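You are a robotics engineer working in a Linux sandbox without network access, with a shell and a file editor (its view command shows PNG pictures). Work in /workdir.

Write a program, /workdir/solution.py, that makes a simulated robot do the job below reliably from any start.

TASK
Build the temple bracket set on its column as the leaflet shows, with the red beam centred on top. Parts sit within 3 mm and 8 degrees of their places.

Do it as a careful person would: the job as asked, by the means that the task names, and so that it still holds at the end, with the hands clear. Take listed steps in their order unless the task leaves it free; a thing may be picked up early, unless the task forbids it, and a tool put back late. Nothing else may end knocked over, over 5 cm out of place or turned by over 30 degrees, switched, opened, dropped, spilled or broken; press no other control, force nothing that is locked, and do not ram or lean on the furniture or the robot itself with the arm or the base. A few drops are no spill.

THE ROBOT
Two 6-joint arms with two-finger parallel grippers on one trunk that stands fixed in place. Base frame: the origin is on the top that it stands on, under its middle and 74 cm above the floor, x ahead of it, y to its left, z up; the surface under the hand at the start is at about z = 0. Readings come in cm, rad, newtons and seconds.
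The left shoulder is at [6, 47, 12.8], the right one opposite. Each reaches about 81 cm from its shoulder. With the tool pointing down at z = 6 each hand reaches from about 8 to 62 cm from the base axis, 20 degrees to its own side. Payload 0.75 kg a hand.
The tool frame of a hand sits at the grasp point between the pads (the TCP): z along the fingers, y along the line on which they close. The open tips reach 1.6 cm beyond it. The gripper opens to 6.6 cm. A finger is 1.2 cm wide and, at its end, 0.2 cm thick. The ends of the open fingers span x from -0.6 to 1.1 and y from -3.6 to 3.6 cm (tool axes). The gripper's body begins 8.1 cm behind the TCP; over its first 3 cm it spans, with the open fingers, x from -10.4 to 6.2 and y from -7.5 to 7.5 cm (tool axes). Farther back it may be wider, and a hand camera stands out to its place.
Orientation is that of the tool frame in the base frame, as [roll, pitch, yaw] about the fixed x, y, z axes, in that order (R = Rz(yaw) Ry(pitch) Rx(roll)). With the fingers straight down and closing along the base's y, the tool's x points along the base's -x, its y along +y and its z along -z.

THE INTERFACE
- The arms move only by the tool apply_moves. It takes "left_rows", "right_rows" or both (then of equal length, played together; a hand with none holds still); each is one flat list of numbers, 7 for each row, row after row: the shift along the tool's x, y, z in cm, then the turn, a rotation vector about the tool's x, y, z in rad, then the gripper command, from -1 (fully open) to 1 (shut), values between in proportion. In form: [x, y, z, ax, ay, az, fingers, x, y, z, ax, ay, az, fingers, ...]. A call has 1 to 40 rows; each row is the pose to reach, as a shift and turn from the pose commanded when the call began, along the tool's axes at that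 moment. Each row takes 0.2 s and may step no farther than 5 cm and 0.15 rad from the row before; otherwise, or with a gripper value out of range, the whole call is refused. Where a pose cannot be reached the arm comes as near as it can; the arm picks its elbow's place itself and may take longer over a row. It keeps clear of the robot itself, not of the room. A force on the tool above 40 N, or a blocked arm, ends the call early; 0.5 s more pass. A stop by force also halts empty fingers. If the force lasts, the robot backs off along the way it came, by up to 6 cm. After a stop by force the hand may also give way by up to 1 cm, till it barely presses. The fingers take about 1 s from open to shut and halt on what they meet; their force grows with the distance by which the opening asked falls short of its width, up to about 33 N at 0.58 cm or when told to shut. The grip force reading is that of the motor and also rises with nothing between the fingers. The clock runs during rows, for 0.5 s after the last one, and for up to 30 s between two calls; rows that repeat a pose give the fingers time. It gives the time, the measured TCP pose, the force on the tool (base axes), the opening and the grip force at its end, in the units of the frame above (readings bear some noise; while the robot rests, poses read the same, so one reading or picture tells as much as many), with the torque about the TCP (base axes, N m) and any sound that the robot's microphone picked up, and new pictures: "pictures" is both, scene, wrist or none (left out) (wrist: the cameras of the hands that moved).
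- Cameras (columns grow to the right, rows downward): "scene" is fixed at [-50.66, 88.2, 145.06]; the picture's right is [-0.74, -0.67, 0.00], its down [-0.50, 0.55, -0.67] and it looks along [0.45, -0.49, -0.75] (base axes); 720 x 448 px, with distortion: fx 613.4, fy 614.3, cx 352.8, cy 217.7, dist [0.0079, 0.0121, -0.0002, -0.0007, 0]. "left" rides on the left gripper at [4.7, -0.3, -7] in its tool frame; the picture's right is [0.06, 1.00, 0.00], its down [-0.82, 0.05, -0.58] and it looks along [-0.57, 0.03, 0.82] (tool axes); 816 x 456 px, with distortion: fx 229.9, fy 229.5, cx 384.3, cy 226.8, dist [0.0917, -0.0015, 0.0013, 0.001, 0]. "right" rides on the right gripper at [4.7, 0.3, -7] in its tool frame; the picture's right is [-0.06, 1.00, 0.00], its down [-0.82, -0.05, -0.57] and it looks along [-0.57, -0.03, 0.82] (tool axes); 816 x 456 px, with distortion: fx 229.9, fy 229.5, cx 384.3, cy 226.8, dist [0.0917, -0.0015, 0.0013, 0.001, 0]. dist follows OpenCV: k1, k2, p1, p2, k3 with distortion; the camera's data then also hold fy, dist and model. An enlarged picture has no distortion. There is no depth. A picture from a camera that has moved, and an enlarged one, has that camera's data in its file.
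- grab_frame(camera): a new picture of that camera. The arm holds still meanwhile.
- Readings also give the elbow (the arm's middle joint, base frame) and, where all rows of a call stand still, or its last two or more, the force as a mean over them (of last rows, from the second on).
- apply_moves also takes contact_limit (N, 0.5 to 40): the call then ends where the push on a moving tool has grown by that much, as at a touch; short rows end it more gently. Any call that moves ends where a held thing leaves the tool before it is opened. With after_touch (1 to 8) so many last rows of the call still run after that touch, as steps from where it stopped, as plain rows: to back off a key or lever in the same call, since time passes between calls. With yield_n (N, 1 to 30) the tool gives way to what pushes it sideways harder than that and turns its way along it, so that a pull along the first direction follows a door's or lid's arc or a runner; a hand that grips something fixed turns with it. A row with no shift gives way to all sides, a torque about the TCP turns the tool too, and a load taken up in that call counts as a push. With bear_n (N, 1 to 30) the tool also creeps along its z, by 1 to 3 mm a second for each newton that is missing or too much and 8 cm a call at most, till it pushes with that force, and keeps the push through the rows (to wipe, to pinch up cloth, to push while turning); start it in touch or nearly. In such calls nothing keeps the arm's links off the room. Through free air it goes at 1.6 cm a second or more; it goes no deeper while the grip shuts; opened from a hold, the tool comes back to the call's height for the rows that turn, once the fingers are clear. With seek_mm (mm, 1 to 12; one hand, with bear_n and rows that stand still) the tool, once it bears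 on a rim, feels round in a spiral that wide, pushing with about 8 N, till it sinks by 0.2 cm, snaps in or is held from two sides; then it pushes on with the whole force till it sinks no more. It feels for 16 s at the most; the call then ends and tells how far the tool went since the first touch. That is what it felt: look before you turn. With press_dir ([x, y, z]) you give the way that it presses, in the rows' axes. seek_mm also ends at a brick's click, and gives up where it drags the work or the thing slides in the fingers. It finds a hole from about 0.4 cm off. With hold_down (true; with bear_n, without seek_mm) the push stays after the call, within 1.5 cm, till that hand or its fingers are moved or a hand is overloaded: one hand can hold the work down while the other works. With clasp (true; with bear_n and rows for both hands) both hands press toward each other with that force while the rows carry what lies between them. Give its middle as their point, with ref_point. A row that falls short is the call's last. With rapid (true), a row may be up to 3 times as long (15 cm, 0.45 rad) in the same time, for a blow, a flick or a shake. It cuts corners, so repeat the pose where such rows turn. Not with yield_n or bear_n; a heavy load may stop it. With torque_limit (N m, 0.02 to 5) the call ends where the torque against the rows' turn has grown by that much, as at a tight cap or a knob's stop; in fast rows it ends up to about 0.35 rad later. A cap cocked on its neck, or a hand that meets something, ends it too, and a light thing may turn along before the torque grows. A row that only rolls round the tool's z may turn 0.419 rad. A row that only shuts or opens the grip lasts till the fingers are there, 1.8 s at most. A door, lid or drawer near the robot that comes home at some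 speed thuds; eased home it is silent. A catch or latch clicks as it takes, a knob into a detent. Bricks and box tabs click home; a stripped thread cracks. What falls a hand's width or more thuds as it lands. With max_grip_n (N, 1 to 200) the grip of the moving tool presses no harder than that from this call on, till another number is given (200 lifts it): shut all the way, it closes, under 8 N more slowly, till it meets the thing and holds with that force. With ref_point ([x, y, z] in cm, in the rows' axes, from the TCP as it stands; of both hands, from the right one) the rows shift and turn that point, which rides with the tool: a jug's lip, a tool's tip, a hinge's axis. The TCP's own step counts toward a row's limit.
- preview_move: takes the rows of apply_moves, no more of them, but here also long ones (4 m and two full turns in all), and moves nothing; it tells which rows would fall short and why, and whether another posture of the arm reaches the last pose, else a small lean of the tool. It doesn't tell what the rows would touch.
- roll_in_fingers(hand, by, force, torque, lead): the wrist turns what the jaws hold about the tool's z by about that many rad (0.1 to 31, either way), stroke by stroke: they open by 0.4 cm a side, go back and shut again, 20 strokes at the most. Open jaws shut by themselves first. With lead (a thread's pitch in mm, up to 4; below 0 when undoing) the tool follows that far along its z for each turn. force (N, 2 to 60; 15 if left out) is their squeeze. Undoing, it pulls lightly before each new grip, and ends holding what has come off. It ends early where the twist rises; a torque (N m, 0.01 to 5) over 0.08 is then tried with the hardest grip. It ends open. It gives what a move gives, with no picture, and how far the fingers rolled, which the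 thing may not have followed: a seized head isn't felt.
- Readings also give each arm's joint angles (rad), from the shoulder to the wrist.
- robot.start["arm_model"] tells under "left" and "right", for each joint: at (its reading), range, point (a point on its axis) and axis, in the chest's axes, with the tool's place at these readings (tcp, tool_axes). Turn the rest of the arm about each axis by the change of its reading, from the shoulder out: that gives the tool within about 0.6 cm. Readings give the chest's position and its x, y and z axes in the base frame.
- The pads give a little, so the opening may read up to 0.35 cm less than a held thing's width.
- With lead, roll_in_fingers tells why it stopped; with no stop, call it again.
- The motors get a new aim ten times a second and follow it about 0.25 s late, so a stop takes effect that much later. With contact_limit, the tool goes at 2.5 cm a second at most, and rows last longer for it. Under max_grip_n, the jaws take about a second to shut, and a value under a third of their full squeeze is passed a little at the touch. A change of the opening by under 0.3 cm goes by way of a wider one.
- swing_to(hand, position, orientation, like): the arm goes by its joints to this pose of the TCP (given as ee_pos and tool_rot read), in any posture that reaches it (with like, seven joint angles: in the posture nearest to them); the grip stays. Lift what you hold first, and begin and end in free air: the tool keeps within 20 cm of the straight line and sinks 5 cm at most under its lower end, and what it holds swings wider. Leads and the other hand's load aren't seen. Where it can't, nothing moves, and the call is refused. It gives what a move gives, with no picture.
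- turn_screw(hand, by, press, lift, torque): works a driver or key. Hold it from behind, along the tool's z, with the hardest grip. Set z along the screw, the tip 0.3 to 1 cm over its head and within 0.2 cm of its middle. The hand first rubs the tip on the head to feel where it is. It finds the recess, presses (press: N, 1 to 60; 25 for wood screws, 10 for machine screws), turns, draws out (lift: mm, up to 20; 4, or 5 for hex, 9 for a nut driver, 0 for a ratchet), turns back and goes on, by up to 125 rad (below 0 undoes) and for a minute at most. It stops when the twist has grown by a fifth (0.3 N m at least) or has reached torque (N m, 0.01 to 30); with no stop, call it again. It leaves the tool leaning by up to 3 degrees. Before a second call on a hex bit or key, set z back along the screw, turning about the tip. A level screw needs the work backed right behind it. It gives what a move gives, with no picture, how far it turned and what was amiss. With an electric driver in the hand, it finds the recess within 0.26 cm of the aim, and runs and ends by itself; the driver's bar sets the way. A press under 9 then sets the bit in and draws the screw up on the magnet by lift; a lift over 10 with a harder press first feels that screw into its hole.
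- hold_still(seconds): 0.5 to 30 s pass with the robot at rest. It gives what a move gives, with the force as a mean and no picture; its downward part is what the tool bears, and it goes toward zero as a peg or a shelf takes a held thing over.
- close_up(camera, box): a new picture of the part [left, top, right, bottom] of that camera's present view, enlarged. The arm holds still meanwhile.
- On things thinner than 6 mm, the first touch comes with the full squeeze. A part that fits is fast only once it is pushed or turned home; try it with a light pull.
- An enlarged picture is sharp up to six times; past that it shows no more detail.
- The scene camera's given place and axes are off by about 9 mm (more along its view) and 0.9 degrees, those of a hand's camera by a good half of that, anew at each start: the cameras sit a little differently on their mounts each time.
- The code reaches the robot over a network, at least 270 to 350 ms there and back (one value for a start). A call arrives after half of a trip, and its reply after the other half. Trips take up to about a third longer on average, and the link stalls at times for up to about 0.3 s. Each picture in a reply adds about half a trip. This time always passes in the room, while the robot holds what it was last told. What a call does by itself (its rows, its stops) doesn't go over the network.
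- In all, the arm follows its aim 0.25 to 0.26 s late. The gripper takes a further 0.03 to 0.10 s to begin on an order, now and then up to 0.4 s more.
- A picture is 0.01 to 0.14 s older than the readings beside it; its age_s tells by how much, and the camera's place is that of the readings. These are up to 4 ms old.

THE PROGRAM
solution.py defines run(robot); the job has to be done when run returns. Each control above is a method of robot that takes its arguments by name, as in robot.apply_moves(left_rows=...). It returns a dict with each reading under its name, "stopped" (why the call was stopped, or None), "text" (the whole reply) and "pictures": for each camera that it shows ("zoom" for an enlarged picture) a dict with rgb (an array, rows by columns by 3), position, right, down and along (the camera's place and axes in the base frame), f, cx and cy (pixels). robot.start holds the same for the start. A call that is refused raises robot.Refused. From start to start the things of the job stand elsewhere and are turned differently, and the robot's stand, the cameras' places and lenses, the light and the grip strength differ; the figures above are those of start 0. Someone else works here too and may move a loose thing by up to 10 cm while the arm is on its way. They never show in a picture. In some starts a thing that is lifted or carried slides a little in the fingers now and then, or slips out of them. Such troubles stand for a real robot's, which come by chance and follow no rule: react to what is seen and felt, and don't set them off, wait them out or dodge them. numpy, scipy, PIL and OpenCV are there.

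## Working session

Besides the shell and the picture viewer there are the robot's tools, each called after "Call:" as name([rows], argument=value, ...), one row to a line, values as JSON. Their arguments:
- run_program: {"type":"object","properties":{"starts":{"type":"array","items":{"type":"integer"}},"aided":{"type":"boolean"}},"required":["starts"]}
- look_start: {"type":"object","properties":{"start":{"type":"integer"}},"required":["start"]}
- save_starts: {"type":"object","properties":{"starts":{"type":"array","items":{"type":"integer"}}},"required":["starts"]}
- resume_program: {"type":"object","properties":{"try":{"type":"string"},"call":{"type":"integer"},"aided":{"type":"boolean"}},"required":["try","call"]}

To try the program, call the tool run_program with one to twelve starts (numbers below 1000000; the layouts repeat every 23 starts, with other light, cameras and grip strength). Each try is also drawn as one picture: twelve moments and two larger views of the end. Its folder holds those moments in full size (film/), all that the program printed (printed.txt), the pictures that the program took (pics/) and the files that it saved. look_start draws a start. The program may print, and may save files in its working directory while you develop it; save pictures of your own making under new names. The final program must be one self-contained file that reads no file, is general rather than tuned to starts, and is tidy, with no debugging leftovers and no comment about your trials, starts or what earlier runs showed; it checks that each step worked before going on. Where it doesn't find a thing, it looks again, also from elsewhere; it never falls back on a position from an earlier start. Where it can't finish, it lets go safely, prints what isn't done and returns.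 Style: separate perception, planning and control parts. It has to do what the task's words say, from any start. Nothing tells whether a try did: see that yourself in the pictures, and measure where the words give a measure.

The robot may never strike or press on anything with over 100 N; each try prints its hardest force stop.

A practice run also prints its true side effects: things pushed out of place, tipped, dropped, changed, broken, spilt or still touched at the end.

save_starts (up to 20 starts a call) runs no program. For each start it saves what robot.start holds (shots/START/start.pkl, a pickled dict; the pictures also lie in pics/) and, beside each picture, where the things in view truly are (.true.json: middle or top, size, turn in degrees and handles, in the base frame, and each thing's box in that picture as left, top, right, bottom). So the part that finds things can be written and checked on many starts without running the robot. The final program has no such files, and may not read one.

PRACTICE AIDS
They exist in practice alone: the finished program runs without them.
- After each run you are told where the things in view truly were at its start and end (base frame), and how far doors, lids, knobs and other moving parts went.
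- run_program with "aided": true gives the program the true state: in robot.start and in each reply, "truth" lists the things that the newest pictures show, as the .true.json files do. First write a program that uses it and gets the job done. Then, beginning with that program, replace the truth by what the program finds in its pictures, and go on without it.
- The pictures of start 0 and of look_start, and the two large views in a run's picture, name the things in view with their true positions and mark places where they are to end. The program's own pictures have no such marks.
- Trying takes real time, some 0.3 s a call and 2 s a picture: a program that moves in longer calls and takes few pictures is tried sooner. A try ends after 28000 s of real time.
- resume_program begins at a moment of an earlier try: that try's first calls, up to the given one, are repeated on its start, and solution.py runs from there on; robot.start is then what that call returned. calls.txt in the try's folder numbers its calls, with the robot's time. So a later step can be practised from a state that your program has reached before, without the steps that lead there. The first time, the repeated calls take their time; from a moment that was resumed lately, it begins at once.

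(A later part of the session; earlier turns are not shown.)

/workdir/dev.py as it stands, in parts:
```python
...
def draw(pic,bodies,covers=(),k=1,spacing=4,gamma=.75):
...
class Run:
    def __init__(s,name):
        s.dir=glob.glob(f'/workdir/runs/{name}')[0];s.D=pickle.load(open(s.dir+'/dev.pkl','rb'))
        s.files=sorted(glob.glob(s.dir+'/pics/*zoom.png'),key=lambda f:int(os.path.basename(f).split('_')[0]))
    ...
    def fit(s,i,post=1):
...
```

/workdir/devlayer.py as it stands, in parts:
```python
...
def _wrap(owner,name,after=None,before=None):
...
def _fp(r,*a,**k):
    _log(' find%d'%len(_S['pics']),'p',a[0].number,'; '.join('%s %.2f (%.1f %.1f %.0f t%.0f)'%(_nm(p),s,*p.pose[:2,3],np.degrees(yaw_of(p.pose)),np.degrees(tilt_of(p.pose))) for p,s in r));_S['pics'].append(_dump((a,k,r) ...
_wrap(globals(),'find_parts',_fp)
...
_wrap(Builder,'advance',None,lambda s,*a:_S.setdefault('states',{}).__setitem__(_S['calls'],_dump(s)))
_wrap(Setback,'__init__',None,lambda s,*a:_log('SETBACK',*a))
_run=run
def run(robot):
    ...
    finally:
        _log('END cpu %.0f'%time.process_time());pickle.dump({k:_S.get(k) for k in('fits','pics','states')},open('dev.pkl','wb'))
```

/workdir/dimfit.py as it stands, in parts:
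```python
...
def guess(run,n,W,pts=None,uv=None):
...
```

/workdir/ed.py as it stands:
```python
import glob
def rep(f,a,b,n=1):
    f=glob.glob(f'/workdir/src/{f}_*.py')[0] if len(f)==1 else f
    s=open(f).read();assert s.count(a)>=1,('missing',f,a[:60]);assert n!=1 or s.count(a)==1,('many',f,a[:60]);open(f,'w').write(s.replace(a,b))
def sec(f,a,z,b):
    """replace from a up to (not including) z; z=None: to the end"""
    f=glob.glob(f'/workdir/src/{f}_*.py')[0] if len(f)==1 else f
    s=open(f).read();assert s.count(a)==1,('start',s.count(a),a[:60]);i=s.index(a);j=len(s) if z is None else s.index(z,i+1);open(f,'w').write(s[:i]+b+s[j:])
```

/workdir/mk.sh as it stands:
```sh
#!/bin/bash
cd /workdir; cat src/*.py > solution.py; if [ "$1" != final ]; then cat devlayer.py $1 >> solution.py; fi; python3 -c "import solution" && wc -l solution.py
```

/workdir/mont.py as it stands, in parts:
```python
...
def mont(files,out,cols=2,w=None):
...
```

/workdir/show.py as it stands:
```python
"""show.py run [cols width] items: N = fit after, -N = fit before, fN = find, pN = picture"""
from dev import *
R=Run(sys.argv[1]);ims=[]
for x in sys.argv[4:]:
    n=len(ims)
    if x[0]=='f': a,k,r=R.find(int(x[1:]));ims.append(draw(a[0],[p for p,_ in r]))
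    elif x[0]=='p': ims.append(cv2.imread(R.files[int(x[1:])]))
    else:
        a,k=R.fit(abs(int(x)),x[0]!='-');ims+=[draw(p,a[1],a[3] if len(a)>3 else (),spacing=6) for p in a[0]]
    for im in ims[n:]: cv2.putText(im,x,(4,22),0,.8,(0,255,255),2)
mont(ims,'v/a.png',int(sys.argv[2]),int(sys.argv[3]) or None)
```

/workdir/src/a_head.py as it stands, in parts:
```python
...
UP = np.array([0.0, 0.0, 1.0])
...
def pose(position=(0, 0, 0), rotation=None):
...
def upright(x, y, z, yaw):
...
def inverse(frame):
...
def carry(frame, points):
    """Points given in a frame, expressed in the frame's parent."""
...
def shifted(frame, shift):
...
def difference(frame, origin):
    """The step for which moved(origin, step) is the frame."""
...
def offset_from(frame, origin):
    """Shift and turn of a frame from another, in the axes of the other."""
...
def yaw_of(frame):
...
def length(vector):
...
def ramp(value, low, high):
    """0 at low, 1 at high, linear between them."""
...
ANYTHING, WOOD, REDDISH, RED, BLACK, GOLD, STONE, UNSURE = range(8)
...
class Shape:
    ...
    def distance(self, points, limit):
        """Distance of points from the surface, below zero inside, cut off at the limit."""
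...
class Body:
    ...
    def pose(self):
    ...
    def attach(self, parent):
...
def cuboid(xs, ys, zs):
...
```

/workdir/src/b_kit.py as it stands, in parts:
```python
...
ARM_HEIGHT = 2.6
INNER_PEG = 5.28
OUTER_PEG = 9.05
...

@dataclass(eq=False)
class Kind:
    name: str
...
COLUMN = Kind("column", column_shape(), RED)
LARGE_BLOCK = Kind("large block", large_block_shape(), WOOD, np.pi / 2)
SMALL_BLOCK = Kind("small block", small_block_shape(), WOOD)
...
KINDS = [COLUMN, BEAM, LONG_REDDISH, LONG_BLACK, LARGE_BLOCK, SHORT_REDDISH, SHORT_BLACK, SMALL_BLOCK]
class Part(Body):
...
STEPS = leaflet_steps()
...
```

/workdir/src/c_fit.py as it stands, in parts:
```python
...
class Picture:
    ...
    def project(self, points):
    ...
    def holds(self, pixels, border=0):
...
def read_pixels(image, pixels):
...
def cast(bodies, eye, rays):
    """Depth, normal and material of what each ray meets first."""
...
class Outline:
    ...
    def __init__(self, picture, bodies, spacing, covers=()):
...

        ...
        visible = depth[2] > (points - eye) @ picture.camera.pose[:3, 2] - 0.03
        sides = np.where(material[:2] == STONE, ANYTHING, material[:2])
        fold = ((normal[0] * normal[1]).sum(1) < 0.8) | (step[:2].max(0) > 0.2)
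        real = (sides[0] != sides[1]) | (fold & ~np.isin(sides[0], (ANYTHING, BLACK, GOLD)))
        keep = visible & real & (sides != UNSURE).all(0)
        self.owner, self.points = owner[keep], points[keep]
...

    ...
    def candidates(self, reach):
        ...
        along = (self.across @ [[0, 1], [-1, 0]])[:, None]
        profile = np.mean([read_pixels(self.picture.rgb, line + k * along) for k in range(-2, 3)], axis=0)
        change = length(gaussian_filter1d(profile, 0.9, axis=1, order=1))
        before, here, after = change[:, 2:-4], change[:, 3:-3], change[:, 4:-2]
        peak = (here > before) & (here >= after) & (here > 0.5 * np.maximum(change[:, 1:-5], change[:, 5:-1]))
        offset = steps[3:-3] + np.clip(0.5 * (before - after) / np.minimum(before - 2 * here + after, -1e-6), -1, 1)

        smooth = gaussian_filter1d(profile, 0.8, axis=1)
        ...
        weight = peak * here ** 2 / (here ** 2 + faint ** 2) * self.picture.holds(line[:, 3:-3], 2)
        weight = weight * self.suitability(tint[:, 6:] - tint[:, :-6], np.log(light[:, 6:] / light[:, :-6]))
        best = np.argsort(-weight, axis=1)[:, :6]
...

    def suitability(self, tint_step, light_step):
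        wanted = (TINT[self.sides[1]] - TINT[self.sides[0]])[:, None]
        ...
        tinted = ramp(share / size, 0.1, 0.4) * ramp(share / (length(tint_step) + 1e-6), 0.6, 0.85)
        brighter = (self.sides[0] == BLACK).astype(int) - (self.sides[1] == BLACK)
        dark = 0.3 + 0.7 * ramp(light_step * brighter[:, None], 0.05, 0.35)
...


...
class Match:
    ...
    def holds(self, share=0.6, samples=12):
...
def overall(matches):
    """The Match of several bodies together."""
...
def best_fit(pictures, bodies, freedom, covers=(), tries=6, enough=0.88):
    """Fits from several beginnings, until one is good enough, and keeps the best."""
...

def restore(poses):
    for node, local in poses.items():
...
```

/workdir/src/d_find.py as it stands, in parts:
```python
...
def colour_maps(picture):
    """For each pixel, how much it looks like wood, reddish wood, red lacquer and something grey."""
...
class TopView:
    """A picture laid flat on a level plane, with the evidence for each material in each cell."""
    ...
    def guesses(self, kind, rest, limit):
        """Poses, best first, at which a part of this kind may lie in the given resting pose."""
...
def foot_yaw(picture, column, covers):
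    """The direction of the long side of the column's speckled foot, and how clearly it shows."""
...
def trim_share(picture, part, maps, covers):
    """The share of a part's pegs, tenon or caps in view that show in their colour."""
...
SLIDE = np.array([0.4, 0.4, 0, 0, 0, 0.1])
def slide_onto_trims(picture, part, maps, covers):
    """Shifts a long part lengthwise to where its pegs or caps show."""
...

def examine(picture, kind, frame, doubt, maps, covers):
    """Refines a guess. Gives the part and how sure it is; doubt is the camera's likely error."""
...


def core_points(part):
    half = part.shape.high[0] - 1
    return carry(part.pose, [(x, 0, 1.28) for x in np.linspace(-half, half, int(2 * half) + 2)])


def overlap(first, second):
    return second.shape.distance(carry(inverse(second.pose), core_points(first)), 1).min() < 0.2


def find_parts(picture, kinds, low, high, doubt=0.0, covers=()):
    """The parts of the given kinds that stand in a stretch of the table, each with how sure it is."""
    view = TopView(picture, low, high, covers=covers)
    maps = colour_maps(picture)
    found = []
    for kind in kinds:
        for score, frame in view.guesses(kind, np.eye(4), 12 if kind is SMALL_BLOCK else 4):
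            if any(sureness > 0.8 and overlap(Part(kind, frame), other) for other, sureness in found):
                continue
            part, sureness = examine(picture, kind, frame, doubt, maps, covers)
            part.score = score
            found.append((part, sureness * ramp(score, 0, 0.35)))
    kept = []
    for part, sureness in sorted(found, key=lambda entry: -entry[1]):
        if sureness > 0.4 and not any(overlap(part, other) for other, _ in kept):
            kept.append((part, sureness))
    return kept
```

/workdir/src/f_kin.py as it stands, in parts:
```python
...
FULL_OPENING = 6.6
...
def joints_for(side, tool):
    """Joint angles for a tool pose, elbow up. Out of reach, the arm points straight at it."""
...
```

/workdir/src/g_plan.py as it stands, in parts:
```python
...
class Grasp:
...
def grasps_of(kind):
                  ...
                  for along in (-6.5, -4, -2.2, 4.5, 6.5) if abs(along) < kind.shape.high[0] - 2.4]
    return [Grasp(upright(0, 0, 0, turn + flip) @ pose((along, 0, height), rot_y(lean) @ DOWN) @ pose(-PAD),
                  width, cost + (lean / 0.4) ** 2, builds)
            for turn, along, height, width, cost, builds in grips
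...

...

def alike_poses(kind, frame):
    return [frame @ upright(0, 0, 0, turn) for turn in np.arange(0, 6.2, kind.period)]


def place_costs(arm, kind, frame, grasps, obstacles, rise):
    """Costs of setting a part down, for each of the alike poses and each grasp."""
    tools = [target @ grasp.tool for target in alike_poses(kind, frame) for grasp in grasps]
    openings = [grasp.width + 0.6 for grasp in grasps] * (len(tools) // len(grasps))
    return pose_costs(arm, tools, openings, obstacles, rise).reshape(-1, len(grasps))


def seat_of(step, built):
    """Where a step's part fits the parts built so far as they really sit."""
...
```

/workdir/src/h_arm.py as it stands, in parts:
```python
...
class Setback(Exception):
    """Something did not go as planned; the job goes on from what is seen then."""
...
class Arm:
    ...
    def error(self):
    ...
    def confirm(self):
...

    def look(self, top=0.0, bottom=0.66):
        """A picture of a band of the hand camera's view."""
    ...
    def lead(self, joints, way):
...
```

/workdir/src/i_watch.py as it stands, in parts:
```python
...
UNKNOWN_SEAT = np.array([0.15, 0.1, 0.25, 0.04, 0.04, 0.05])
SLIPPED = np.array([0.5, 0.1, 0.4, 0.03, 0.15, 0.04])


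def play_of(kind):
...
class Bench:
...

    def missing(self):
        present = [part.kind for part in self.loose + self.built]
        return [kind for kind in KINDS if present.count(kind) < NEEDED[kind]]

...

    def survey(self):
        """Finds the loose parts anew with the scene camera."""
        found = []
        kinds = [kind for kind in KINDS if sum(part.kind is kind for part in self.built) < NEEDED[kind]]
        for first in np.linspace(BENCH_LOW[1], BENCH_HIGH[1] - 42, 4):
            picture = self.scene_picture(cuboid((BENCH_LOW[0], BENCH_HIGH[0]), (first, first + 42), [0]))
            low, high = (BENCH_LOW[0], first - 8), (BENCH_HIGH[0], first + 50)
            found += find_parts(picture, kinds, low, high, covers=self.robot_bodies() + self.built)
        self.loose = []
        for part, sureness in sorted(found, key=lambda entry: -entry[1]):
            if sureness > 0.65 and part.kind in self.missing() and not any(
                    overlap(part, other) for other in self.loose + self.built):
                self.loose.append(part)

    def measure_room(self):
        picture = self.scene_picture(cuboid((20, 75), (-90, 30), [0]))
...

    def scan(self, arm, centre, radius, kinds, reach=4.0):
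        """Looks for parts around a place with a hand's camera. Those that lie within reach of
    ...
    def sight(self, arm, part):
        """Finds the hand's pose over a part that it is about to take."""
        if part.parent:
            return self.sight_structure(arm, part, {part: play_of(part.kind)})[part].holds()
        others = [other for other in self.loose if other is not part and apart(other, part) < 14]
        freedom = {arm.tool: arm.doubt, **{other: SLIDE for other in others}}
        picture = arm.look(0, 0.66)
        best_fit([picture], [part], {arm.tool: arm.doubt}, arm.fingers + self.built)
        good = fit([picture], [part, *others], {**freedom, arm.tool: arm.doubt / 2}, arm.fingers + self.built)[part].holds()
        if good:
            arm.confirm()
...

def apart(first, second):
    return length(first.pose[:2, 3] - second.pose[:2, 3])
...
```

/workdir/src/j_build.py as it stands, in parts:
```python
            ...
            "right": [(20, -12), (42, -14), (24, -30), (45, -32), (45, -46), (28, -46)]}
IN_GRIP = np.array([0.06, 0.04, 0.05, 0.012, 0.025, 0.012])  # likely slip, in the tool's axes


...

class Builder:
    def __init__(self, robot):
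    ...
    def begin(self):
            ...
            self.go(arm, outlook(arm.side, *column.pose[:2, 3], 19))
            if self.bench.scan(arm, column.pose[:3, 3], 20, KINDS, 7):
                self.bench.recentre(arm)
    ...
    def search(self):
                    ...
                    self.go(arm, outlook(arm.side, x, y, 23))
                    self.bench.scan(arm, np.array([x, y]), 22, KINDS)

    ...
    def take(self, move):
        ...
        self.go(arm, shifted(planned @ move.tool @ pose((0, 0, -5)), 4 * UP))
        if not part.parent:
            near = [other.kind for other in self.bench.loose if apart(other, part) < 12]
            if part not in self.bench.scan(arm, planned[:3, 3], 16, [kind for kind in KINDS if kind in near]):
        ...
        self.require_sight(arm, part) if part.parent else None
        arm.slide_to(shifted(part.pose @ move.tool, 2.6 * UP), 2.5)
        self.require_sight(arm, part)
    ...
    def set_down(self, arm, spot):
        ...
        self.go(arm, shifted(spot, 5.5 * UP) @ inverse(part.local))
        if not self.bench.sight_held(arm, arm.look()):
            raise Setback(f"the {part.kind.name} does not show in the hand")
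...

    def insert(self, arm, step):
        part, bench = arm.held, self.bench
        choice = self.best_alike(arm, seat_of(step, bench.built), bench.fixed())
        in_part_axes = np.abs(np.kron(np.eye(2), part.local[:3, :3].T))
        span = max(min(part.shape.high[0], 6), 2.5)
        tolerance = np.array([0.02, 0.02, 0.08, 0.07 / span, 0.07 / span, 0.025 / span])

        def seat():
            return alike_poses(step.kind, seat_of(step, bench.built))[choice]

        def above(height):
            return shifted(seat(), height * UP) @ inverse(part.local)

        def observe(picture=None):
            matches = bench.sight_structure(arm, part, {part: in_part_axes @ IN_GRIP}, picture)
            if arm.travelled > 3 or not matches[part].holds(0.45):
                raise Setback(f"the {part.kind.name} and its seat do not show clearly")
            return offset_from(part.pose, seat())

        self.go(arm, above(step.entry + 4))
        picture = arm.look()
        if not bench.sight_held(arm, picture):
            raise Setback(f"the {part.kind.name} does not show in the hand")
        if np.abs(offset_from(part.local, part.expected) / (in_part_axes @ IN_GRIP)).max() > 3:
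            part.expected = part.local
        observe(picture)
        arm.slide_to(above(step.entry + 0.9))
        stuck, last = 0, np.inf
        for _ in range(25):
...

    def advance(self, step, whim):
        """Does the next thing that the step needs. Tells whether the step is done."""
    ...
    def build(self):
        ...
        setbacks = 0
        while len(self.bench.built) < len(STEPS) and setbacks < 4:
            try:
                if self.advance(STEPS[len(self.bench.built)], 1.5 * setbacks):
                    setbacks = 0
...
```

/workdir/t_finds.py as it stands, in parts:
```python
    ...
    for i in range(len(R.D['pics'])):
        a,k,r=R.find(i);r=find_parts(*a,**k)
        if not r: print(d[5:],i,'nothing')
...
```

```bash
cd /workdir && mkdir -p bak && cp -r src bak/1 && python3 - <<'E'
from ed import *
# --- speckled foot edges
sec('c','        sides = np.where(material[:2] == STONE','        keep = visible','''        sides = material[:2]
        fold = ((normal[0] * normal[1]).sum(1) < 0.8) | (step[:2].max(0) > 0.2)
        real = (sides[0] != sides[1]) | (fold & np.isin(sides[0], (WOOD, REDDISH, RED)))
''')
rep('c','''        profile = np.mean([read_pixels(self.picture.rgb, line + k * along) for k in range(-2, 3)], axis=0)
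''','''        profile = np.mean([read_pixels(self.picture.rgb, line + k * along) for k in range(-2, 3)], axis=0)
        rough = self.contrast & np.isin(self.sides, (STONE, ANYTHING)).all(0)
        if rough.any():  # stone differs from the table by its speckles alone
            strips = [read_pixels(self.picture.rgb, line[rough] + k * along[rough]) for k in range(-12, 13, 2)]
            profile[rough] = 130 * np.tanh(np.std(strips, axis=0) / (0.15 * np.mean(strips, axis=0) + 2))
''')
rep('c','''        weight = weight * self.suitability(tint[:, 6:] - tint[:, :-6], np.log(light[:, 6:] / light[:, :-6]))''',
'''        weight = weight * self.suitability(tint[:, 6:] - tint[:, :-6], np.log(light[:, 6:] / light[:, :-6]), rough)''')
rep('c','def suitability(self, tint_step, light_step):','def suitability(self, tint_step, light_step, rough):')
sec('c','        brighter = (self.sides[0] == BLACK)','        alike = ','''        darker = self.sides == np.where(rough, ANYTHING, BLACK)
        brightening = light_step * np.where(darker[0], 1, -1)[:, None]
        dark = np.where(rough[:, None], ramp(brightening, 0.2, 0.7), 0.3 + 0.7 * ramp(brightening, 0.05, 0.35))
''')
# --- finder
sec('d','def examine(',None,'''def core_points(part):
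    half = part.shape.high[0] - 1
    return carry(part.pose, [(x, 0, 1.28) for x in np.linspace(-half, half, int(2 * half) + 2)])


def share_in_view(picture, part, covers):
    eye, points = picture.camera.pose[:3, 3], core_points(part)
    return np.mean(picture.holds(picture.project(points)) & (cast(covers, eye, points - eye)[0] > 1))


def examine(picture, kind, frame, doubt, maps, covers):
    """Refines a guess. Gives the part and how sure it is; doubt is the camera's likely error."""
    options = []
    for turn in (0, np.pi / 2) if kind is SMALL_BLOCK else (0,):
        part = Part(kind, frame @ upright(0, 0, 0, turn))
        freedom = {part: SLIDE + doubt}
        weight = 1.0
        if kind is COLUMN:
            fit([picture], [part], {part: 2 * SLIDE + doubt}, covers, 3)
            yaw, clearness = foot_yaw(picture, part, covers)
            part.local = upright(*part.local[:2, 3], 0, yaw)
            weight = ramp(clearness, 0, 0.15)
        match = fit([picture], [part], freedom, covers, 3)[part]
        if kind is not COLUMN and match.border > 0.4 and trim_share(picture, part, maps, covers) < 0.8:
            slide_onto_trims(picture, part, maps, covers)
            match = fit([picture], [part], freedom, covers, 3)[part]
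        details = ramp(match.folds, -0.1, 0.45) if kind.material == WOOD else trim_share(picture, part, maps, covers)
        weight *= ramp(match.samples, 5, 20) * ramp(share_in_view(picture, part, covers), -1.5, 1)
        part.match = match
        options.append((match.border + match.folds, weight * details * match.border, part))
    _, sureness, part = max(options, key=lambda option: option[0])
    eye = picture.camera.pose[:3, 3]
    ray = carry(part.pose, 1.5 * UP) - eye
    part.local = upright(*(eye + ray * (1.5 - eye[2]) / ray[2])[:2], 0, yaw_of(part.pose))
    return part, sureness


def overlap(first, second):
    return second.shape.distance(carry(inverse(second.pose), core_points(first)), 1).min() < 0.4


def find_parts(picture, kinds, low, high, doubt=0.0, covers=()):
    """Parts of the given kinds that may stand in a stretch of the table, each with how sure it is."""
    view = TopView(picture, low, high, covers=covers)
    maps = colour_maps(picture)
    found = {}
    for kind in kinds:
        for score, frame in view.guesses(kind, np.eye(4), 12 if kind is SMALL_BLOCK else 4):
            if not any(sureness > 0.9 and overlap(Part(kind, frame), other) for other, sureness in found.items()):
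                part, sureness = examine(picture, kind, frame, doubt, maps, covers)
                part.score = score
                found[part] = sureness * ramp(score, 0, 0.35)
    return found


def distinct(found, least):
    """The surest of the found parts that do not overlap each other."""
    kept = []
    for part in sorted(found, key=found.get, reverse=True):
        if found[part] > least and not any(overlap(part, other) for other in kept):
            kept.append(part)
    return kept


''')
# --- bench
sec('i','    def survey(self):','    def measure_room','''    def survey(self):
        """Finds the loose parts anew with the scene camera."""
        found = {}
        for first in np.linspace(BENCH_LOW[1], BENCH_HIGH[1] - 42, 4):
            picture = self.scene_picture(cuboid((BENCH_LOW[0], BENCH_HIGH[0]), (first, first + 42), [0]))
            low, high = (BENCH_LOW[0], first - 8), (BENCH_HIGH[0], first + 50)
            found |= find_parts(picture, self.unbuilt(), low, high, covers=self.robot_bodies() + self.built)
        for part in distinct(found, 0.65):
            self.adopt(part)

    def adopt(self, part):
        if part.kind in self.missing() and not any(overlap(part, other) for other in self.loose + self.built):
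            self.loose.append(part)

''')
rep('i','''    def missing(self):
        present = [part.kind for part in self.loose + self.built]
''','''    def unbuilt(self):
        return [kind for kind in KINDS if any(step.kind is kind for step in STEPS[len(self.built):])]

    def missing(self):
        present = [part.kind for part in self.loose + self.built + [arm.held for arm in self.arms if arm.held]]
''')
sec('i','    def scan(self','def apart(','''    def scan(self, arm, centre, radius, reach=2.5, sought=None):
        """Looks for parts around a place with a hand's camera. Those that lie within reach of where
        they were known to be tell where the hand is. A sought part that is not there is given up."""
        picture = arm.look(0, 0.75)
        covers = arm.fingers + self.built
        doubt = np.array([0, 0, 0.6, 0.04, 0.04, 0])
        found = find_parts(picture, self.unbuilt(), centre[:2] - radius, centre[:2] + radius, doubt, covers)
        known = {part: old for part in found for old in self.loose if part.kind is old.kind and apart(part, old) < reach}
        parts = distinct({part: sureness + 0.25 * (part in known) for part, sureness in found.items()}, 0.8)
        if parts:
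            freedom = {arm.tool: np.array([0.05, 0.05, 0.5, 0.035, 0.035, 0.005]), **{part: SLIDE for part in parts}}
            matches = best_fit([picture], parts, freedom, covers, tries=4)
            parts = [part for part in parts if matches[part].holds()]
        pairs = {}
        for part, old in sorted(itertools.product(parts, self.loose), key=lambda pair: apart(*pair)):
            if part.kind is old.kind and apart(part, old) < reach and part not in pairs and old not in pairs.values():
                pairs[part] = old
        if pairs:
            register([arm.tool, *parts], pairs)
            arm.confirm()
        if sought and sought not in pairs.values():
            self.loose.remove(sought)
        for part, old in pairs.items():
            old.local = nearest_alike(old.kind, part.pose, old.pose)
        for part in parts:
            self.adopt(part)
        return bool(pairs)

    def sight(self, arm, part):
        """Finds the hand's pose over a part that it is about to take."""
        if part.parent:
            return self.sight_structure(arm, part, play_of(part.kind), UNKNOWN_SEAT)
        others = [other for other in self.loose if other is not part and apart(other, part) < 14]
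        picture, covers, before = arm.look(), arm.fingers + self.built, arm.tool.local
        best_fit([picture], [part], {arm.tool: arm.doubt}, covers)
        if fit([picture], [part], {arm.tool: arm.doubt / 2}, covers + others)[part].holds():
            arm.confirm()
            return True
        arm.tool.local = before
        return False

    def sight_held(self, arm):
        """Finds the held part's pose in the hand."""
        part = arm.held
        wide = {part: (arm.grip_play(SLIPPED), [part])}
        return settle(arm.look(), [part], {part: arm.grip_play(IN_GRIP)}, wide, arm.fingers)[part].holds(0.5)

    def sight_structure(self, arm, part, play, wide_play):
        """Finds the hand's pose at the structure, and that of a part on or over it."""
        freedom = {arm.tool: arm.doubt, **{old: play_of(old.kind) for old in self.built[1:]}, part: play}
        wide = {part: (wide_play, [part]), arm.tool: (np.maximum(arm.doubt, TILTED), self.built)}
        before = {node: node.local for node in freedom if node is not part}
        matches = settle(arm.look(), [*self.built, part], freedom, wide, arm.fingers)
        if not overall([matches[old] for old in self.built]).holds(0.55):
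            restore(before)
            return False
        arm.confirm()
        return matches[part].holds(0.5)


''')
rep('i','''SLIPPED = np.array([0.5, 0.1, 0.4, 0.03, 0.15, 0.04])
''','''TILTED = np.array([0.2, 0.2, 0.2, 0.03, 0.03, 0.02])

# How far a held part is likely to shift about the pads, and how far it may slip, in the tool's axes.
IN_GRIP = np.array([0.06, 0.04, 0.05, 0.012, 0.025, 0.012])
SLIPPED = np.array([0.5, 0.1, 0.4, 0.03, 0.15, 0.04])
''')
rep('c','''def restore(poses):''','''def settle(picture, bodies, freedom, wide, covers):
    """A fit that searches farther where it must. wide maps nodes to their greater
    likely errors and to the bodies that show whether the node has been found."""
    matches = best_fit([picture], bodies, freedom, covers, 3, 0.8)
    for node, (sigma, witnesses) in wide.items():
        if overall([matches[body] for body in witnesses]).border < 0.75:
            best_fit([picture], bodies, {node: sigma}, covers, 12)
            node.expected = None if node.expected is None else node.local
            matches = best_fit([picture], bodies, freedom, covers, 1)
    return matches


def restore(poses):''')
rep('g','''def alike_poses(kind, frame):
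    return [frame @ upright(0, 0, 0, turn) for turn in np.arange(0, 6.2, kind.period)]


''','')
rep('b','''@dataclass(eq=False)
class Step:''','''def alike_poses(kind, frame):
    return [frame @ upright(0, 0, 0, turn) for turn in np.arange(0, 6.2, kind.period)]


def nearest_alike(kind, frame, other):
    return min(alike_poses(kind, frame), key=lambda alike: length(difference(alike, other)[3:]))


@dataclass(eq=False)
class Step:''')
rep('g','''    return [Grasp(upright''','''    best_lean = {LARGE_BLOCK: -0.45, SMALL_BLOCK: -0.1}.get(kind, 0)  # lets the camera see under a block
    return [Grasp(upright''')
rep('g','cost + (lean / 0.4) ** 2, builds)','cost + ((lean - best_lean) / 0.4) ** 2, builds)')
rep('h','''    def look(self''','''    def grip_play(self, play):
        """Likely errors of the held part, from the tool's axes into its own."""
        return length(np.kron(np.eye(2), self.held.local[:3, :3].T) * play)

    def look(self''')
# --- builder
rep('j','''IN_GRIP = np.array([0.06, 0.04, 0.05, 0.012, 0.025, 0.012])  # likely slip, in the tool's axes
''','''PROBES = [(0, 0), (0, 0), (0.08, 0), (-0.08, 0)]  # offsets from the seat at which a part is tried in turn
''')
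rep('j','20, KINDS, 7)','20, 7)');rep('j','22, KINDS)','22)')
sec('j','''        if not part.parent:
            near =''','''        arm.slide_to(shifted(part.pose @ move.tool, 2.6''','''        if part.parent:
            self.require_sight(arm, part)
        else:
            self.bench.scan(arm, planned[:3, 3], 18, sought=part)
            if part not in self.bench.loose or length(difference(part.pose, planned) * (1, 1, 1, 8, 8, 8)) > 2:
                raise Setback(f"the {part.kind.name} is not where it was")
        arm.width = min(move.grasp.width + 1.5, FULL_OPENING)
''')
rep('j','self.bench.sight_held(arm, arm.look())','self.bench.sight_held(arm)')
rep('j','class Builder:','''class Joining:
    """Guides a held part into its seat by sight."""

    def __init__(self, bench, arm, step, choice):
        self.bench, self.arm, self.step, self.choice = bench, arm, step, choice
        self.part = arm.held
        self.span = np.clip(self.part.shape.high[0], 2.5, 6)
        self.tolerance = np.r_[0.02, 0.02, 0.08, np.array([0.06, 0.06, 0.025]) / self.span]

    def seat(self):
        return alike_poses(self.step.kind, seat_of(self.step, self.bench.built))[self.choice]

    def offset(self):
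        return offset_from(self.part.pose, self.seat())

    def height(self):
        return self.offset()[2]

    def above(self, height, probe=(0, 0)):
        return self.seat() @ pose((*probe, height)) @ inverse(self.part.local)

    def observe(self):
        if not self.bench.sight_structure(self.arm, self.part, self.arm.grip_play(IN_GRIP), self.arm.grip_play(SLIPPED)):
            raise Setback(f"the {self.part.kind.name} and its seat do not show clearly")

    def nudge(self, height, probe=(0, 0)):
        self.arm.nudge(self.above(height, probe), self.part.pose[:3, 3], self.tolerance)
        self.observe()

    def line_up(self, probe):
        self.arm.slide_to(self.above(self.step.entry + 1.0, probe))
        self.observe()
        for allowed in np.arange(0.05, 0.12, 0.01):
            self.nudge(self.step.entry + 0.35, probe)
            offset = self.offset()
            along, aside = np.abs(offset[:2] - probe)
            if max(along, aside + self.span * abs(offset[5]) / 2) < allowed:
                break

    def lower(self, probe):
        """Goes down until the part is in or meets something. Tells whether it has engaged."""
        in_hand, hitches = self.part.local, 0
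        while self.height() > 0.2 and hitches < 2:
            before = self.height()
            self.nudge(max(before - 0.6, 0.05), probe if before > self.step.entry - 0.2 else (0, 0))
            hitches += self.height() > before - 0.15
            if length(difference(self.part.local, in_hand)[3:]) > 0.07:
                break
        return self.height() < self.step.entry - 0.35

    def join(self):
        self.observe()
        for probe in PROBES:
            self.line_up(probe)
            if self.lower(probe):
                return
            self.arm.slide_to(shifted(self.arm.tool.pose, 2 * UP))
            self.observe()
        raise Setback(f"the {self.part.kind.name} does not go in")


class Builder:''')
sec('j','    def insert(self','    def advance','''    def insert(self, arm, step):
        bench = self.bench
        joining = Joining(bench, arm, step, self.best_alike(arm, seat_of(step, bench.built), bench.fixed()))
        self.go(arm, joining.above(step.entry + 4))
        joining.join()
        offset = joining.offset()
        part = self.unsettled = self.let_go(arm)
        part.local = joining.seat() @ upright(*offset[:2], 0, offset[5])
        part.attach(bench.built[step.base])
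        self.withdraw(arm, 3.5 if part.kind.material == WOOD else 7)
        return self.inspect(arm, step)

    def inspect(self, arm, step):
        """Checks that the part just left on the structure sits in its place."""
        part, bench = self.unsettled, self.bench
        if not bench.sight_structure(arm, part, 2 * play_of(part.kind), UNKNOWN_SEAT):
            self.unsettled = None
            raise Setback(f"the {part.kind.name} does not show on the structure")
        seat = seat_of(step, bench.built)
        offset = offset_from(nearest_alike(part.kind, part.pose, seat), seat)
        if (np.abs(offset) > (0.2, 0.2, 0.25, 0.08, 0.08, 0.12)).any():
            return False
        part.expected = part.local = inverse(part.parent.pose) @ seat @ upright(*offset[:2], 0, offset[5])
        bench.built.append(part)
        self.unsettled = None
        return True

''')
rep('j','setbacks < 4','setbacks < 5');rep('j','1.5 * setbacks','1.5 * max(setbacks - 1, 0)')
# dev
D='devlayer.py'
rep(D,"for p,s in r));","for p in distinct(r,.55) for s in [r[p]]));")
rep(D,"_wrap(Setback,","""def _ls(s,before,way,gain):
    _S.setdefault('moves',[]).append(dict(c=_S['calls'],side=s.side,before=before,after=s.joints,cmd=joints_for(s.side,s.command),way=way,lead=s.lead(s.joints,way),slack=s.slack.copy(),nudge=gain<.5))
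_wrap(Arm,'learn_slack',None,_ls)
_wrap(Arm,'confirm',lambda r,s:_S.setdefault('seen',[]).append(dict(c=_S['calls'],side=s.side,joints=s.joints,err=s.error,held=bool(s.held))))
_wrap(Setback,""")
rep(D,"('fits','pics','states')","('fits','pics','states','moves','seen')")
rep('show.py','[p for p,_ in r]','distinct(dict(r),.55)')
rep('t_finds.py','r=find_parts(*a,**k)','r=find_parts(*a,**k);r=[(p,r[p]) for p in distinct(r,.4)]')
E
python3 t_finds.py '010*' | grep -v yaw; cat > t1.py <<'E'
from dev import *
ims=[]
for run,i in [('010_start13',10),('010_start13',47),('010_start2',62),('010_start2',43)]:
    a,k=Run(run).fit(i);tool=a[0][0].camera.parent;b=tool.local;a[2][tool]=np.array([.2,.2,.2,.03,.03,.03]);m=best_fit(*a,**k);print(difference(tool.local,b)*[1,1,1,57,57,57],[(x.samples,round(x.border,2)) for x in m.values()])
    ims.append(draw(a[0][0],a[1],a[3],spacing=6)[:330,130:700])
mont(ims,'v/a.png',2,760)
E
python3 t1.py
```

```text
hand column 3 min [  0.6    0.39   0.88   0.21 186.  ] q20 [  0.72   0.46   0.89   0.28 251.2 ]
hand large block 5 min [ 0.93  0.57  0.93  0.56 87.  ] q20 [  0.97   0.72   0.97   0.56 115.  ]
hand long black arm 6 min [  0.86   0.47   0.92   0.   127.  ] q20 [  0.92   0.58   0.94   0.17 139.  ]
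hand long reddish arm 4 min [  0.94   0.46   0.94   0.43 141.  ] q20 [  0.95   0.47   0.95   0.45 141.6 ]
hand red beam 1 min [  0.95   0.75   1.     0.   144.  ] q20 [  0.95   0.75   1.     0.   144.  ]
hand short black arm 15 min [ 0.6   0.32  0.74  0.08 84.  ] q20 [  0.77   0.6    0.83   0.21 100.2 ]
hand short reddish arm 6 min [ 0.83  0.33  0.84  0.48 97.  ] q20 [  0.84   0.55   0.89   0.54 107.  ]
     FALSE [  0.9    0.7    0.9    0.54 198.  ] 010_start13 8 [36.3  7.3]
     FALSE [  0.95   0.62   0.95   0.52 201.  ] 010_start13 9 [36.3  7.5]
     FALSE [ 0.75  0.35  0.89  0.25 93.  ] 010_start13 9 [49.9 18.3]
     FALSE [  0.79   0.6    0.79   0.48 104.  ] 010_start13 14 [36.5  7.4]
     FALSE [  0.92   0.63   0.92   0.42 195.  ] 010_start13 15 [36.4  7.5]
     FALSE [  0.76   0.46   0.87   0.19 107.  ] 010_start13 15 [50.  18.2]
     FALSE [ 0.82  0.56  0.9   0.25 84.  ] 010_start2 6 [52.6 10.4]
     FALSE [ 0.79  0.59  0.88  0.18 88.  ] 010_start2 20 [52.5 10.3]
hand small block 25 min [ 0.6   0.35  0.82  0.53 33.  ] q20 [ 0.95  0.74  0.95  0.59 47.4 ]
     FALSE [ 0.68  0.56  0.77  0.38 26.  ] 010_start13 5 [13.5  8.9]
scene column 3 min [  0.86   0.72   0.86   0.29 192.  ] q20 [  0.89   0.74   0.89   0.32 194.8 ]
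scene large block 4 min [ 0.86  0.85  0.86  0.56 80.  ] q20 [ 0.88  0.85  0.88  0.57 81.2 ]
scene long black arm 8 min [  0.85   0.6    0.85   0.   100.  ] q20 [  0.9    0.63   0.9    0.13 102.4 ]
scene long reddish arm 8 min [  0.88   0.44   0.88   0.38 107.  ] q20 [  0.88   0.63   0.88   0.4  114.8 ]
scene red beam 7 min [ 0.43  0.29  0.91  0.   34.  ] q20 [ 0.48  0.3   0.91  0.   43.  ]
scene short black arm 6 min [  0.87   0.64   0.87   0.1  102.  ] q20 [  0.89   0.65   0.89   0.11 104.  ]
scene short reddish arm 4 min [ 0.81  0.54  0.81  0.45 85.  ] q20 [ 0.83  0.65  0.83  0.48 91.  ]
     FALSE [ 0.85  0.75  0.85  0.45 95.  ] 010_start13 12 [36.4  8. ]
     FALSE [ 0.87  0.77  0.87  0.43 85.  ] 010_start13 13 [36.4  8. ]
scene small block 37 min [ 0.64  0.41  0.73  0.39 16.  ] q20 [ 0.83  0.82  0.83  0.55 35.4 ]
[-0.02  0.07  0.21 -0.53 -0.23 -0.15] [(65, np.float64(0.97)), (220, np.float64(0.91))]
[-0.1   0.    0.13 -0.13 -0.79 -0.26] [(73, np.float64(0.99)), (169, np.float64(1.0))]
[-0.04  0.28  0.02 -0.77  0.04 -3.37] [(81, np.float64(0.93)), (79, np.float64(0.91)), (213, np.float64(0.9)), (150, np.float64(0.95))]
[ 0.21  0.26 -0.09 -2.18  0.1  -2.82] [(81, np.float64(0.98)), (93, np.float64(0.94)), (120, np.float64(0.87))]
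```

View /workdir/v/a.png

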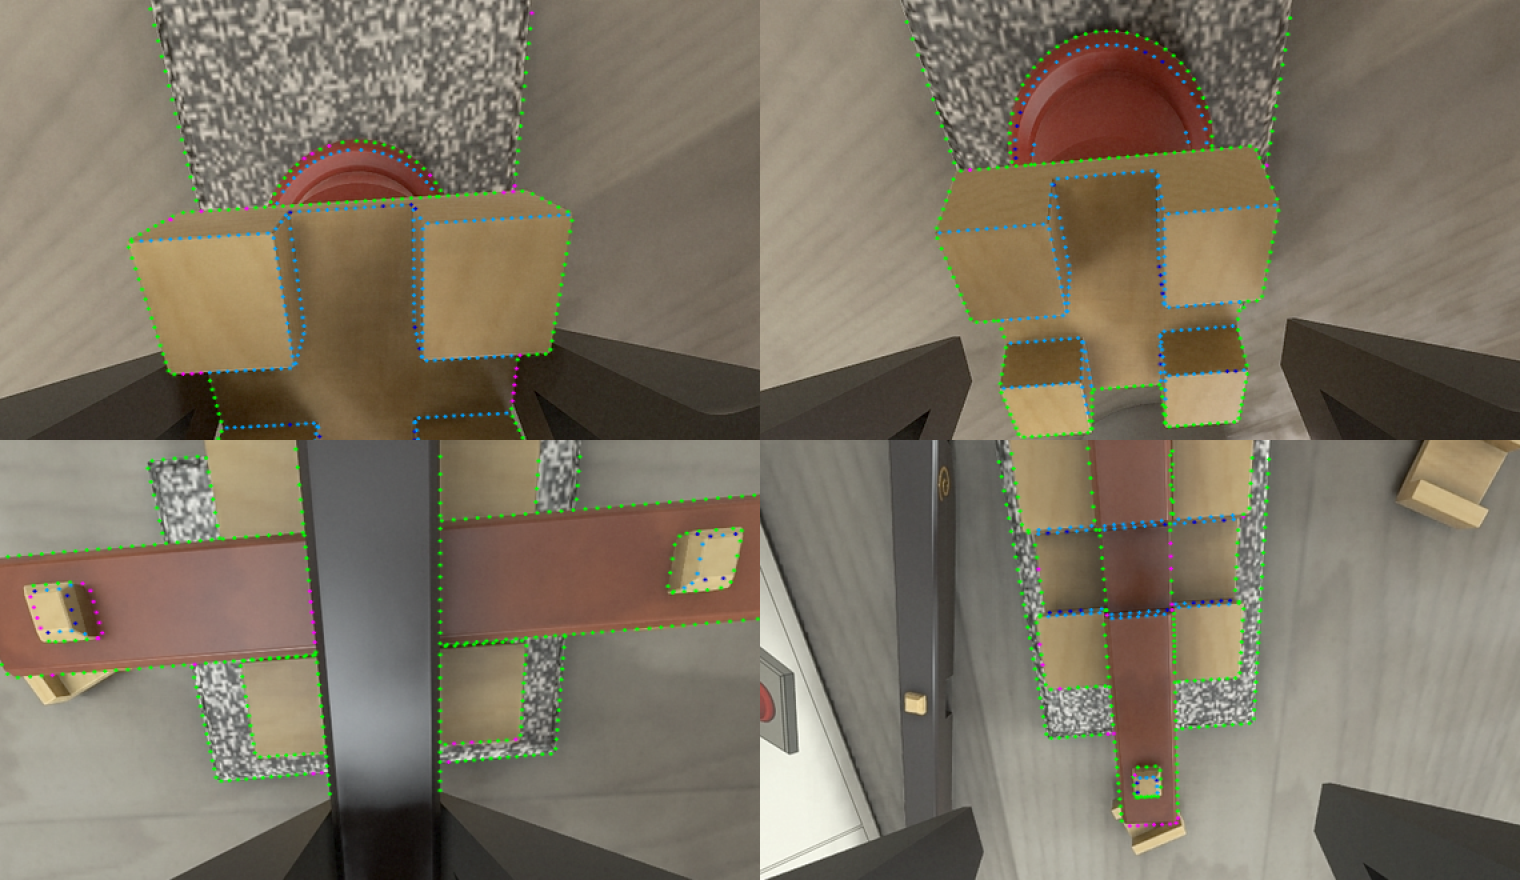

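```bash
cd /workdir && sed -i 's/^INNER_PEG = 5.28/INNER_PEG = 5.33/' src/b_kit.py && ./mk.sh
```

```text
1906 solution.py
```

Call:
run_program(starts=[2,13])

```text
start 2: the program ran to its end; ended at 419 s after 290 calls; force stops 0; side effects: bracket block is still touched; picture: runs/011_start2/film.png
truly, at the start (base frame, cm): stone-footed column middle [38.2, -31.9, 4.5], turned 92.0 degrees; large bearing block middle [25.0, -21.3, 1.8], turned -164.0 degrees; short reddish arm middle [14.0, -10.3, 1.6], turned -110.0 degrees; short black arm middle [31.1, 7.8, 1.6], turned -139.0 degrees; long reddish arm middle [51.1, 6.3, 1.6], turned 67.0 degrees; long black arm middle [49.0, -26.9, 1.6], turned 75.0 degrees; small bearing block middle [38.1, -20.0, 1.2], turned 23.0 degrees; small bearing block middle [46.2, -49.7, 1.2], turned -174.0 degrees; small bearing block middle [44.4, -61.0, 1.2], turned -113.0 degrees; small bearing block middle [16.6, -33.1, 1.2], turned 167.0 degrees; small bearing block middle [40.1, -50.9, 1.2], turned 154.0 degrees; small bearing block middle [30.9, -73.2, 1.2], turned 83.0 degrees; small bearing block middle [25.6, -34.4, 1.2], turned 160.0 degrees; eave beam middle [27.1, -59.6, 1.2], turned 18.0 degrees; lattice panel middle [39.8, 38.0, 6.5], turned 0.0 degrees; arch panel middle [39.8, 33.6, 6.5], turned 0.0 degrees
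truly, at the end (base frame, cm): stone-footed column middle [38.2, -31.9, 4.5], turned 92.0 degrees; large bearing block middle [38.2, -31.8, 9.6], turned 1.0 degrees; short reddish arm middle [38.2, -31.8, 11.4], turned 91.0 degrees; short black arm middle [38.3, -31.8, 11.4], turned -179.0 degrees; long reddish arm middle [38.2, -31.8, 15.3], turned -88.0 degrees; long black arm middle [38.3, -31.8, 15.3], turned -178.0 degrees; small bearing block middle [31.7, -42.4, 25.7], turned 1.0 degrees; small bearing block middle [33.0, -32.0, 13.6], turned 2.0 degrees; small bearing block middle [38.1, -26.4, 13.6], turned 91.0 degrees; small bearing block middle [43.6, -31.6, 13.6], turned -179.0 degrees; small bearing block middle [30.9, -73.2, 1.2], turned 83.0 degrees; small bearing block middle [38.4, -37.1, 13.6], turned 91.0 degrees; eave beam middle [27.1, -59.6, 1.2], turned 18.0 degrees; lattice panel middle [39.8, 38.0, 6.5], turned 0.0 degrees; arch panel middle [39.8, 33.6, 6.5], turned 0.0 degrees; lattice panel middle [39.8, 29.2, 6.5], turned 0.0 degrees
no free way for the right arm
no free way for the right arm
no free way for the right arm
no free way for the right arm
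no free way for the right arm

start 13: the program ran to its end; ended at 471 s after 330 calls; force stops 0; side effects: bracket block is still touched; picture: runs/011_start13/film.png
truly, at the start (base frame, cm): stone-footed column middle [18.1, -8.0, 4.5], turned -27.0 degrees; large bearing block middle [14.7, 7.6, 1.8], turned 6.0 degrees; short reddish arm middle [28.8, 11.7, 1.6], turned -61.0 degrees; short black arm middle [9.7, 22.2, 1.6], turned 175.0 degrees; long reddish arm middle [48.5, 21.6, 1.6], turned 121.0 degrees; long black arm middle [34.0, -12.8, 1.6], turned 102.0 degrees; small bearing block middle [34.4, -41.3, 1.2], turned -31.0 degrees; small bearing block middle [46.9, -20.4, 1.2], turned -71.0 degrees; small bearing block middle [26.9, -38.0, 1.2], turned 6.0 degrees; small bearing block middle [32.0, -55.6, 1.2], turned -30.0 degrees; small bearing block middle [25.3, -24.0, 1.2], turned 70.0 degrees; small bearing block middle [32.3, -31.1, 1.2], turned -144.0 degrees; small bearing block middle [43.0, -10.9, 1.2], turned 43.0 degrees; eave beam middle [43.7, -47.9, 1.2], turned 107.0 degrees; arch panel middle [39.8, 48.6, 6.5], turned 0.0 degrees; lattice panel middle [39.8, 44.2, 6.5], turned 0.0 degrees
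truly, at the end (base frame, cm): stone-footed column middle [18.1, -8.0, 4.5], turned -27.0 degrees; large bearing block middle [18.1, -8.0, 9.6], turned -117.0 degrees; short reddish arm middle [18.1, -7.9, 11.4], turned -28.0 degrees; short black arm middle [18.1, -8.0, 11.4], turned 62.0 degrees; long reddish arm middle [18.0, -7.9, 15.3], turned 153.0 degrees; long black arm middle [18.2, -7.5, 16.4], turned -118.0 degrees; small bearing block middle [22.8, -10.4, 13.5], turned -27.0 degrees; small bearing block middle [13.4, -5.5, 13.5], turned 153.0 degrees; small bearing block middle [31.6, -41.9, 25.9], turned 0.0 degrees; small bearing block middle [32.0, -55.6, 1.2], turned -30.0 degrees; small bearing block middle [25.3, -24.0, 1.2], turned 70.0 degrees; small bearing block middle [15.6, -12.7, 13.6], turned -117.0 degrees; small bearing block middle [20.5, -3.3, 13.6], turned 62.0 degrees; eave beam middle [43.7, -47.9, 1.2], turned 107.0 degrees; arch panel middle [39.8, 48.6, 6.5], turned 0.0 degrees; lattice panel middle [39.8, 44.2, 6.5], turned 0.0 degrees
the small block and its seat do not show clearly
the small block and its seat do not show clearly
the small block and its seat do not show clearly
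the small block and its seat do not show clearly
the small block and its seat do not show clearly
```

```bash
cd /workdir; cat > lg.sh <<'E'
#!/bin/bash
# lg.sh run from_regex [n]: compact log
awk -v r="$2" '$0~r{f=1} f' runs/$1/log.txt | awk '/ fit[0-9]+ /{l=$3;m="";for(i=6;i<NF;i++)m=m" "$i;next} / off /{sub(/err \[[^]]*\]/,"");print $0,l,(ENVIRON["M"]?m:"");next} {print}' | sed -E 's/^ *[0-9.]+ //; s/ +/ /g; s/([ [:-])0\./\1./g' | cut -c1-${W:-150} | head -${3:-60}
E
chmod +x lg.sh; ./lg.sh 011_start2 'INSERT 1 ' 200 | grep -v 'sight\|find\|opening\|TAKE' | sed 's/slip.*\]//'
```

```text
sed: -e expression #1, char 46: unterminated 's' command
```

```bash
cd /workdir && M=1 W=210 ./lg.sh 011_start13 'INSERT 8 ' 42 | grep -v 'sight\|find\|opening'
```

```text
sed: -e expression #1, char 46: unterminated 's' command
```

```bash
cd /workdir && rm lg.sh; cat > lg.py <<'E'
"""lg.py run from_regex n [flags: m=matches s=slip e=err t=take details]"""
import sys,re,glob
d=glob.glob('/workdir/runs/'+sys.argv[1])[0];F=sys.argv[4] if len(sys.argv)>4 else '';n=int(sys.argv[3]);on=0;fit=''
for l in open(d+'/log.txt'):
    on=on or re.search(sys.argv[2],l)
    if not on: continue
    w=l.split()
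    if len(w)>2 and re.match(r'fit\d',w[2]): fit='#'+w[2][3:]+(' '+' '.join(w[5:-1]) if 'm' in F else '');continue
    l=' '.join(w[1:])
    if 't' not in F and re.search('sight|find\d|opening',l): continue
    if ' off ' in l or ' sight ' in l:
        l=l.split(' ',1)[1].replace('off ','')+' '+fit
        if 'e' not in F: l=re.sub(r'err \[.*?\] ','',l)
        if 's' not in F: l=re.sub(r'slip \[.*?\] ','',l)
    print(re.sub(r'(?<![\d])0\.','.',l)[:230]);n-=1
    if n<=0: break
E
sed -i "s/re.search('sight/re.search(r'sight/" lg.py; python3 lg.py 011_start2 'INSERT 1 ' 200 | grep -v TAKE
```

```text
c43 INSERT 1 right
[.31 -.40 5.06|-.7 -1.8 -.2] #16
[.08 -.03 2.07|-.1 -.3 .1] #17
[-.01 -.05 1.73|-.2 -.5 .1] #18
[-.03 .02 1.49|-.1 -.8 .0] #19
[.03 .01 .92|.2 -1.5 -.4] #20
[-.01 .03 .45|.5 -1.9 -.4] #21
[-.00 .03 .09|.8 -2.4 -.1] #22
[.01 -.05 -.03|-.5 .2 -.2] #23
c61 INSPECT 1 True
c71 INSERT 2 right
[-.27 .01 6.04|1.6 -.2 .6] #27
[-.26 .02 2.73|.4 .1 -.2] #28
[-.06 -.03 2.00|-.9 -.3 -.2] #29
[-.05 -.02 1.93|-1.1 -.4 -.2] #30
[.01 -.00 1.28|-.4 -.0 .2] #31
[.04 .04 .73|-1.2 -.2 -.2] #32
[-.04 -.03 .08|-.2 .0 -.2] #33
[-.07 -.03 .03|-.2 .8 -.3] #34
c89 INSPECT 2 True
c100 INSERT 3 right
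[.06 .03 6.05|-.7 -.6 .1] #38
[-.13 .13 2.77|.2 -.4 -.3] #39
[.03 -.00 1.90|-.4 .6 .1] #40
[.04 .04 1.55|-.7 1.6 -.0] #41
[-.01 -.04 .87|.1 -.1 -.1] #42
[-.02 .03 .32|-.2 .3 .0] #43
[-.02 .02 .08|-.5 .7 -.1] #44
[.03 .02 .02|-.2 -.5 -.1] #45
c118 INSPECT 3 True
c128 INSERT 4 right
[-.12 .16 4.69|-.5 1.5 -.6] #51
[-.02 -.05 1.88|-.4 .6 -.3] #54
[.08 .07 1.05|.7 -1.4 .0] #57
[.02 .03 1.03|.6 -1.2 .0] #60
[.02 .02 .39|1.3 -1.9 .2] #63
[-.00 .02 .19|1.4 -2.4 .2] #66
[-.02 .00 -.01|.2 .7 -.2] #67
c144 INSPECT 4 True
c155 INSERT 5 right
[.26 .28 5.13|1.6 .1 .1] #72
[-.18 .07 1.69|.4 .3 -.3] #73
[.06 .07 1.02|.7 -1.1 -.1] #74
[-.00 .08 1.02|.7 -1.0 -.1] #75
[.03 -.02 1.04|.7 -1.0 -.4] #76
[.02 -.02 .47|1.1 -1.7 .4] #77
[.01 -.03 .07|1.3 -2.3 .2] #78
[-.00 -.03 .01|.1 -.3 -.2] #79
c173 INSPECT 5 True
c183 INSERT 6 right
[.10 .07 4.95|-1.0 -.2 -.1] #83
[.00 .05 1.71|-.1 -.1 -.0] #84
[-.18 .09 .95|1.0 .6 .5] #85
[-.02 -.10 1.01|.5 .4 -.2] #86
[-.03 -.02 1.03|.6 .3 -.1] #87
[-.00 .05 .40|1.6 .7 -.5] #88
[-.01 .04 .21|2.0 .8 .1] #89
[-.01 .02 .15|2.1 .8 .2] #90
[.03 -.01 .00|-1.1 .3 -.0] #91
c203 INSPECT 6 True
c213 INSERT 7 right
[-.07 .24 4.66|.5 -.9 -.1] #95
[-.06 -.01 1.90|-.0 .1 .3] #96
[.03 -.02 1.10|.5 1.0 -.4] #97
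[.06 .06 .53|1.5 1.4 .0] #100
[.04 -.02 .11|1.9 1.6 .1] #103
[.01 .01 -.02|-.7 .3 .2] #104
c227 INSPECT 7 True
c237 INSERT 8 right
[.07 -.42 4.75|-3.3 1.0 -.1] #108
[-.10 -.15 2.00|.0 .2 .4] #109
[-.05 -.04 1.39|-.5 -.3 -.2] #110
[-.03 -.04 .78|-.5 .0 -.1] #111
[-.06 -.04 .26|-.5 .3 .1] #112
[-.03 -.02 .10|-.8 -.1 -.2] #113
[.03 -.02 -.02|.2 -.3 -.2] #114
c253 INSPECT 8 True
c263 INSERT 9 right
[.10 -.02 5.37|.7 .1 -.1] #118
[-.01 -.01 2.43|-.1 .1 -.0] #119
[-.03 .03 1.72|.6 -.9 -.0] #120
[.01 .05 .95|.2 .1 -.0] #121
[-.02 .01 .62|.4 -.2 .2] #122
[-.04 .02 .03|.2 .1 -.2] #123
[-.07 .02 .01|.1 .6 -.2] #124
c279 INSPECT 9 True
c289 INSERT 10 right
c289 SETBACK no free way for the right arm
c289 INSERT 10 right
c289 SETBACK no free way for the right arm
c289 INSERT 10 right
c289 SETBACK no free way for the right arm
c289 INSERT 10 right
c289 SETBACK no free way for the right arm
c289 INSERT 10 right
c289 SETBACK no free way for the right arm
c290 END cpu 49
```

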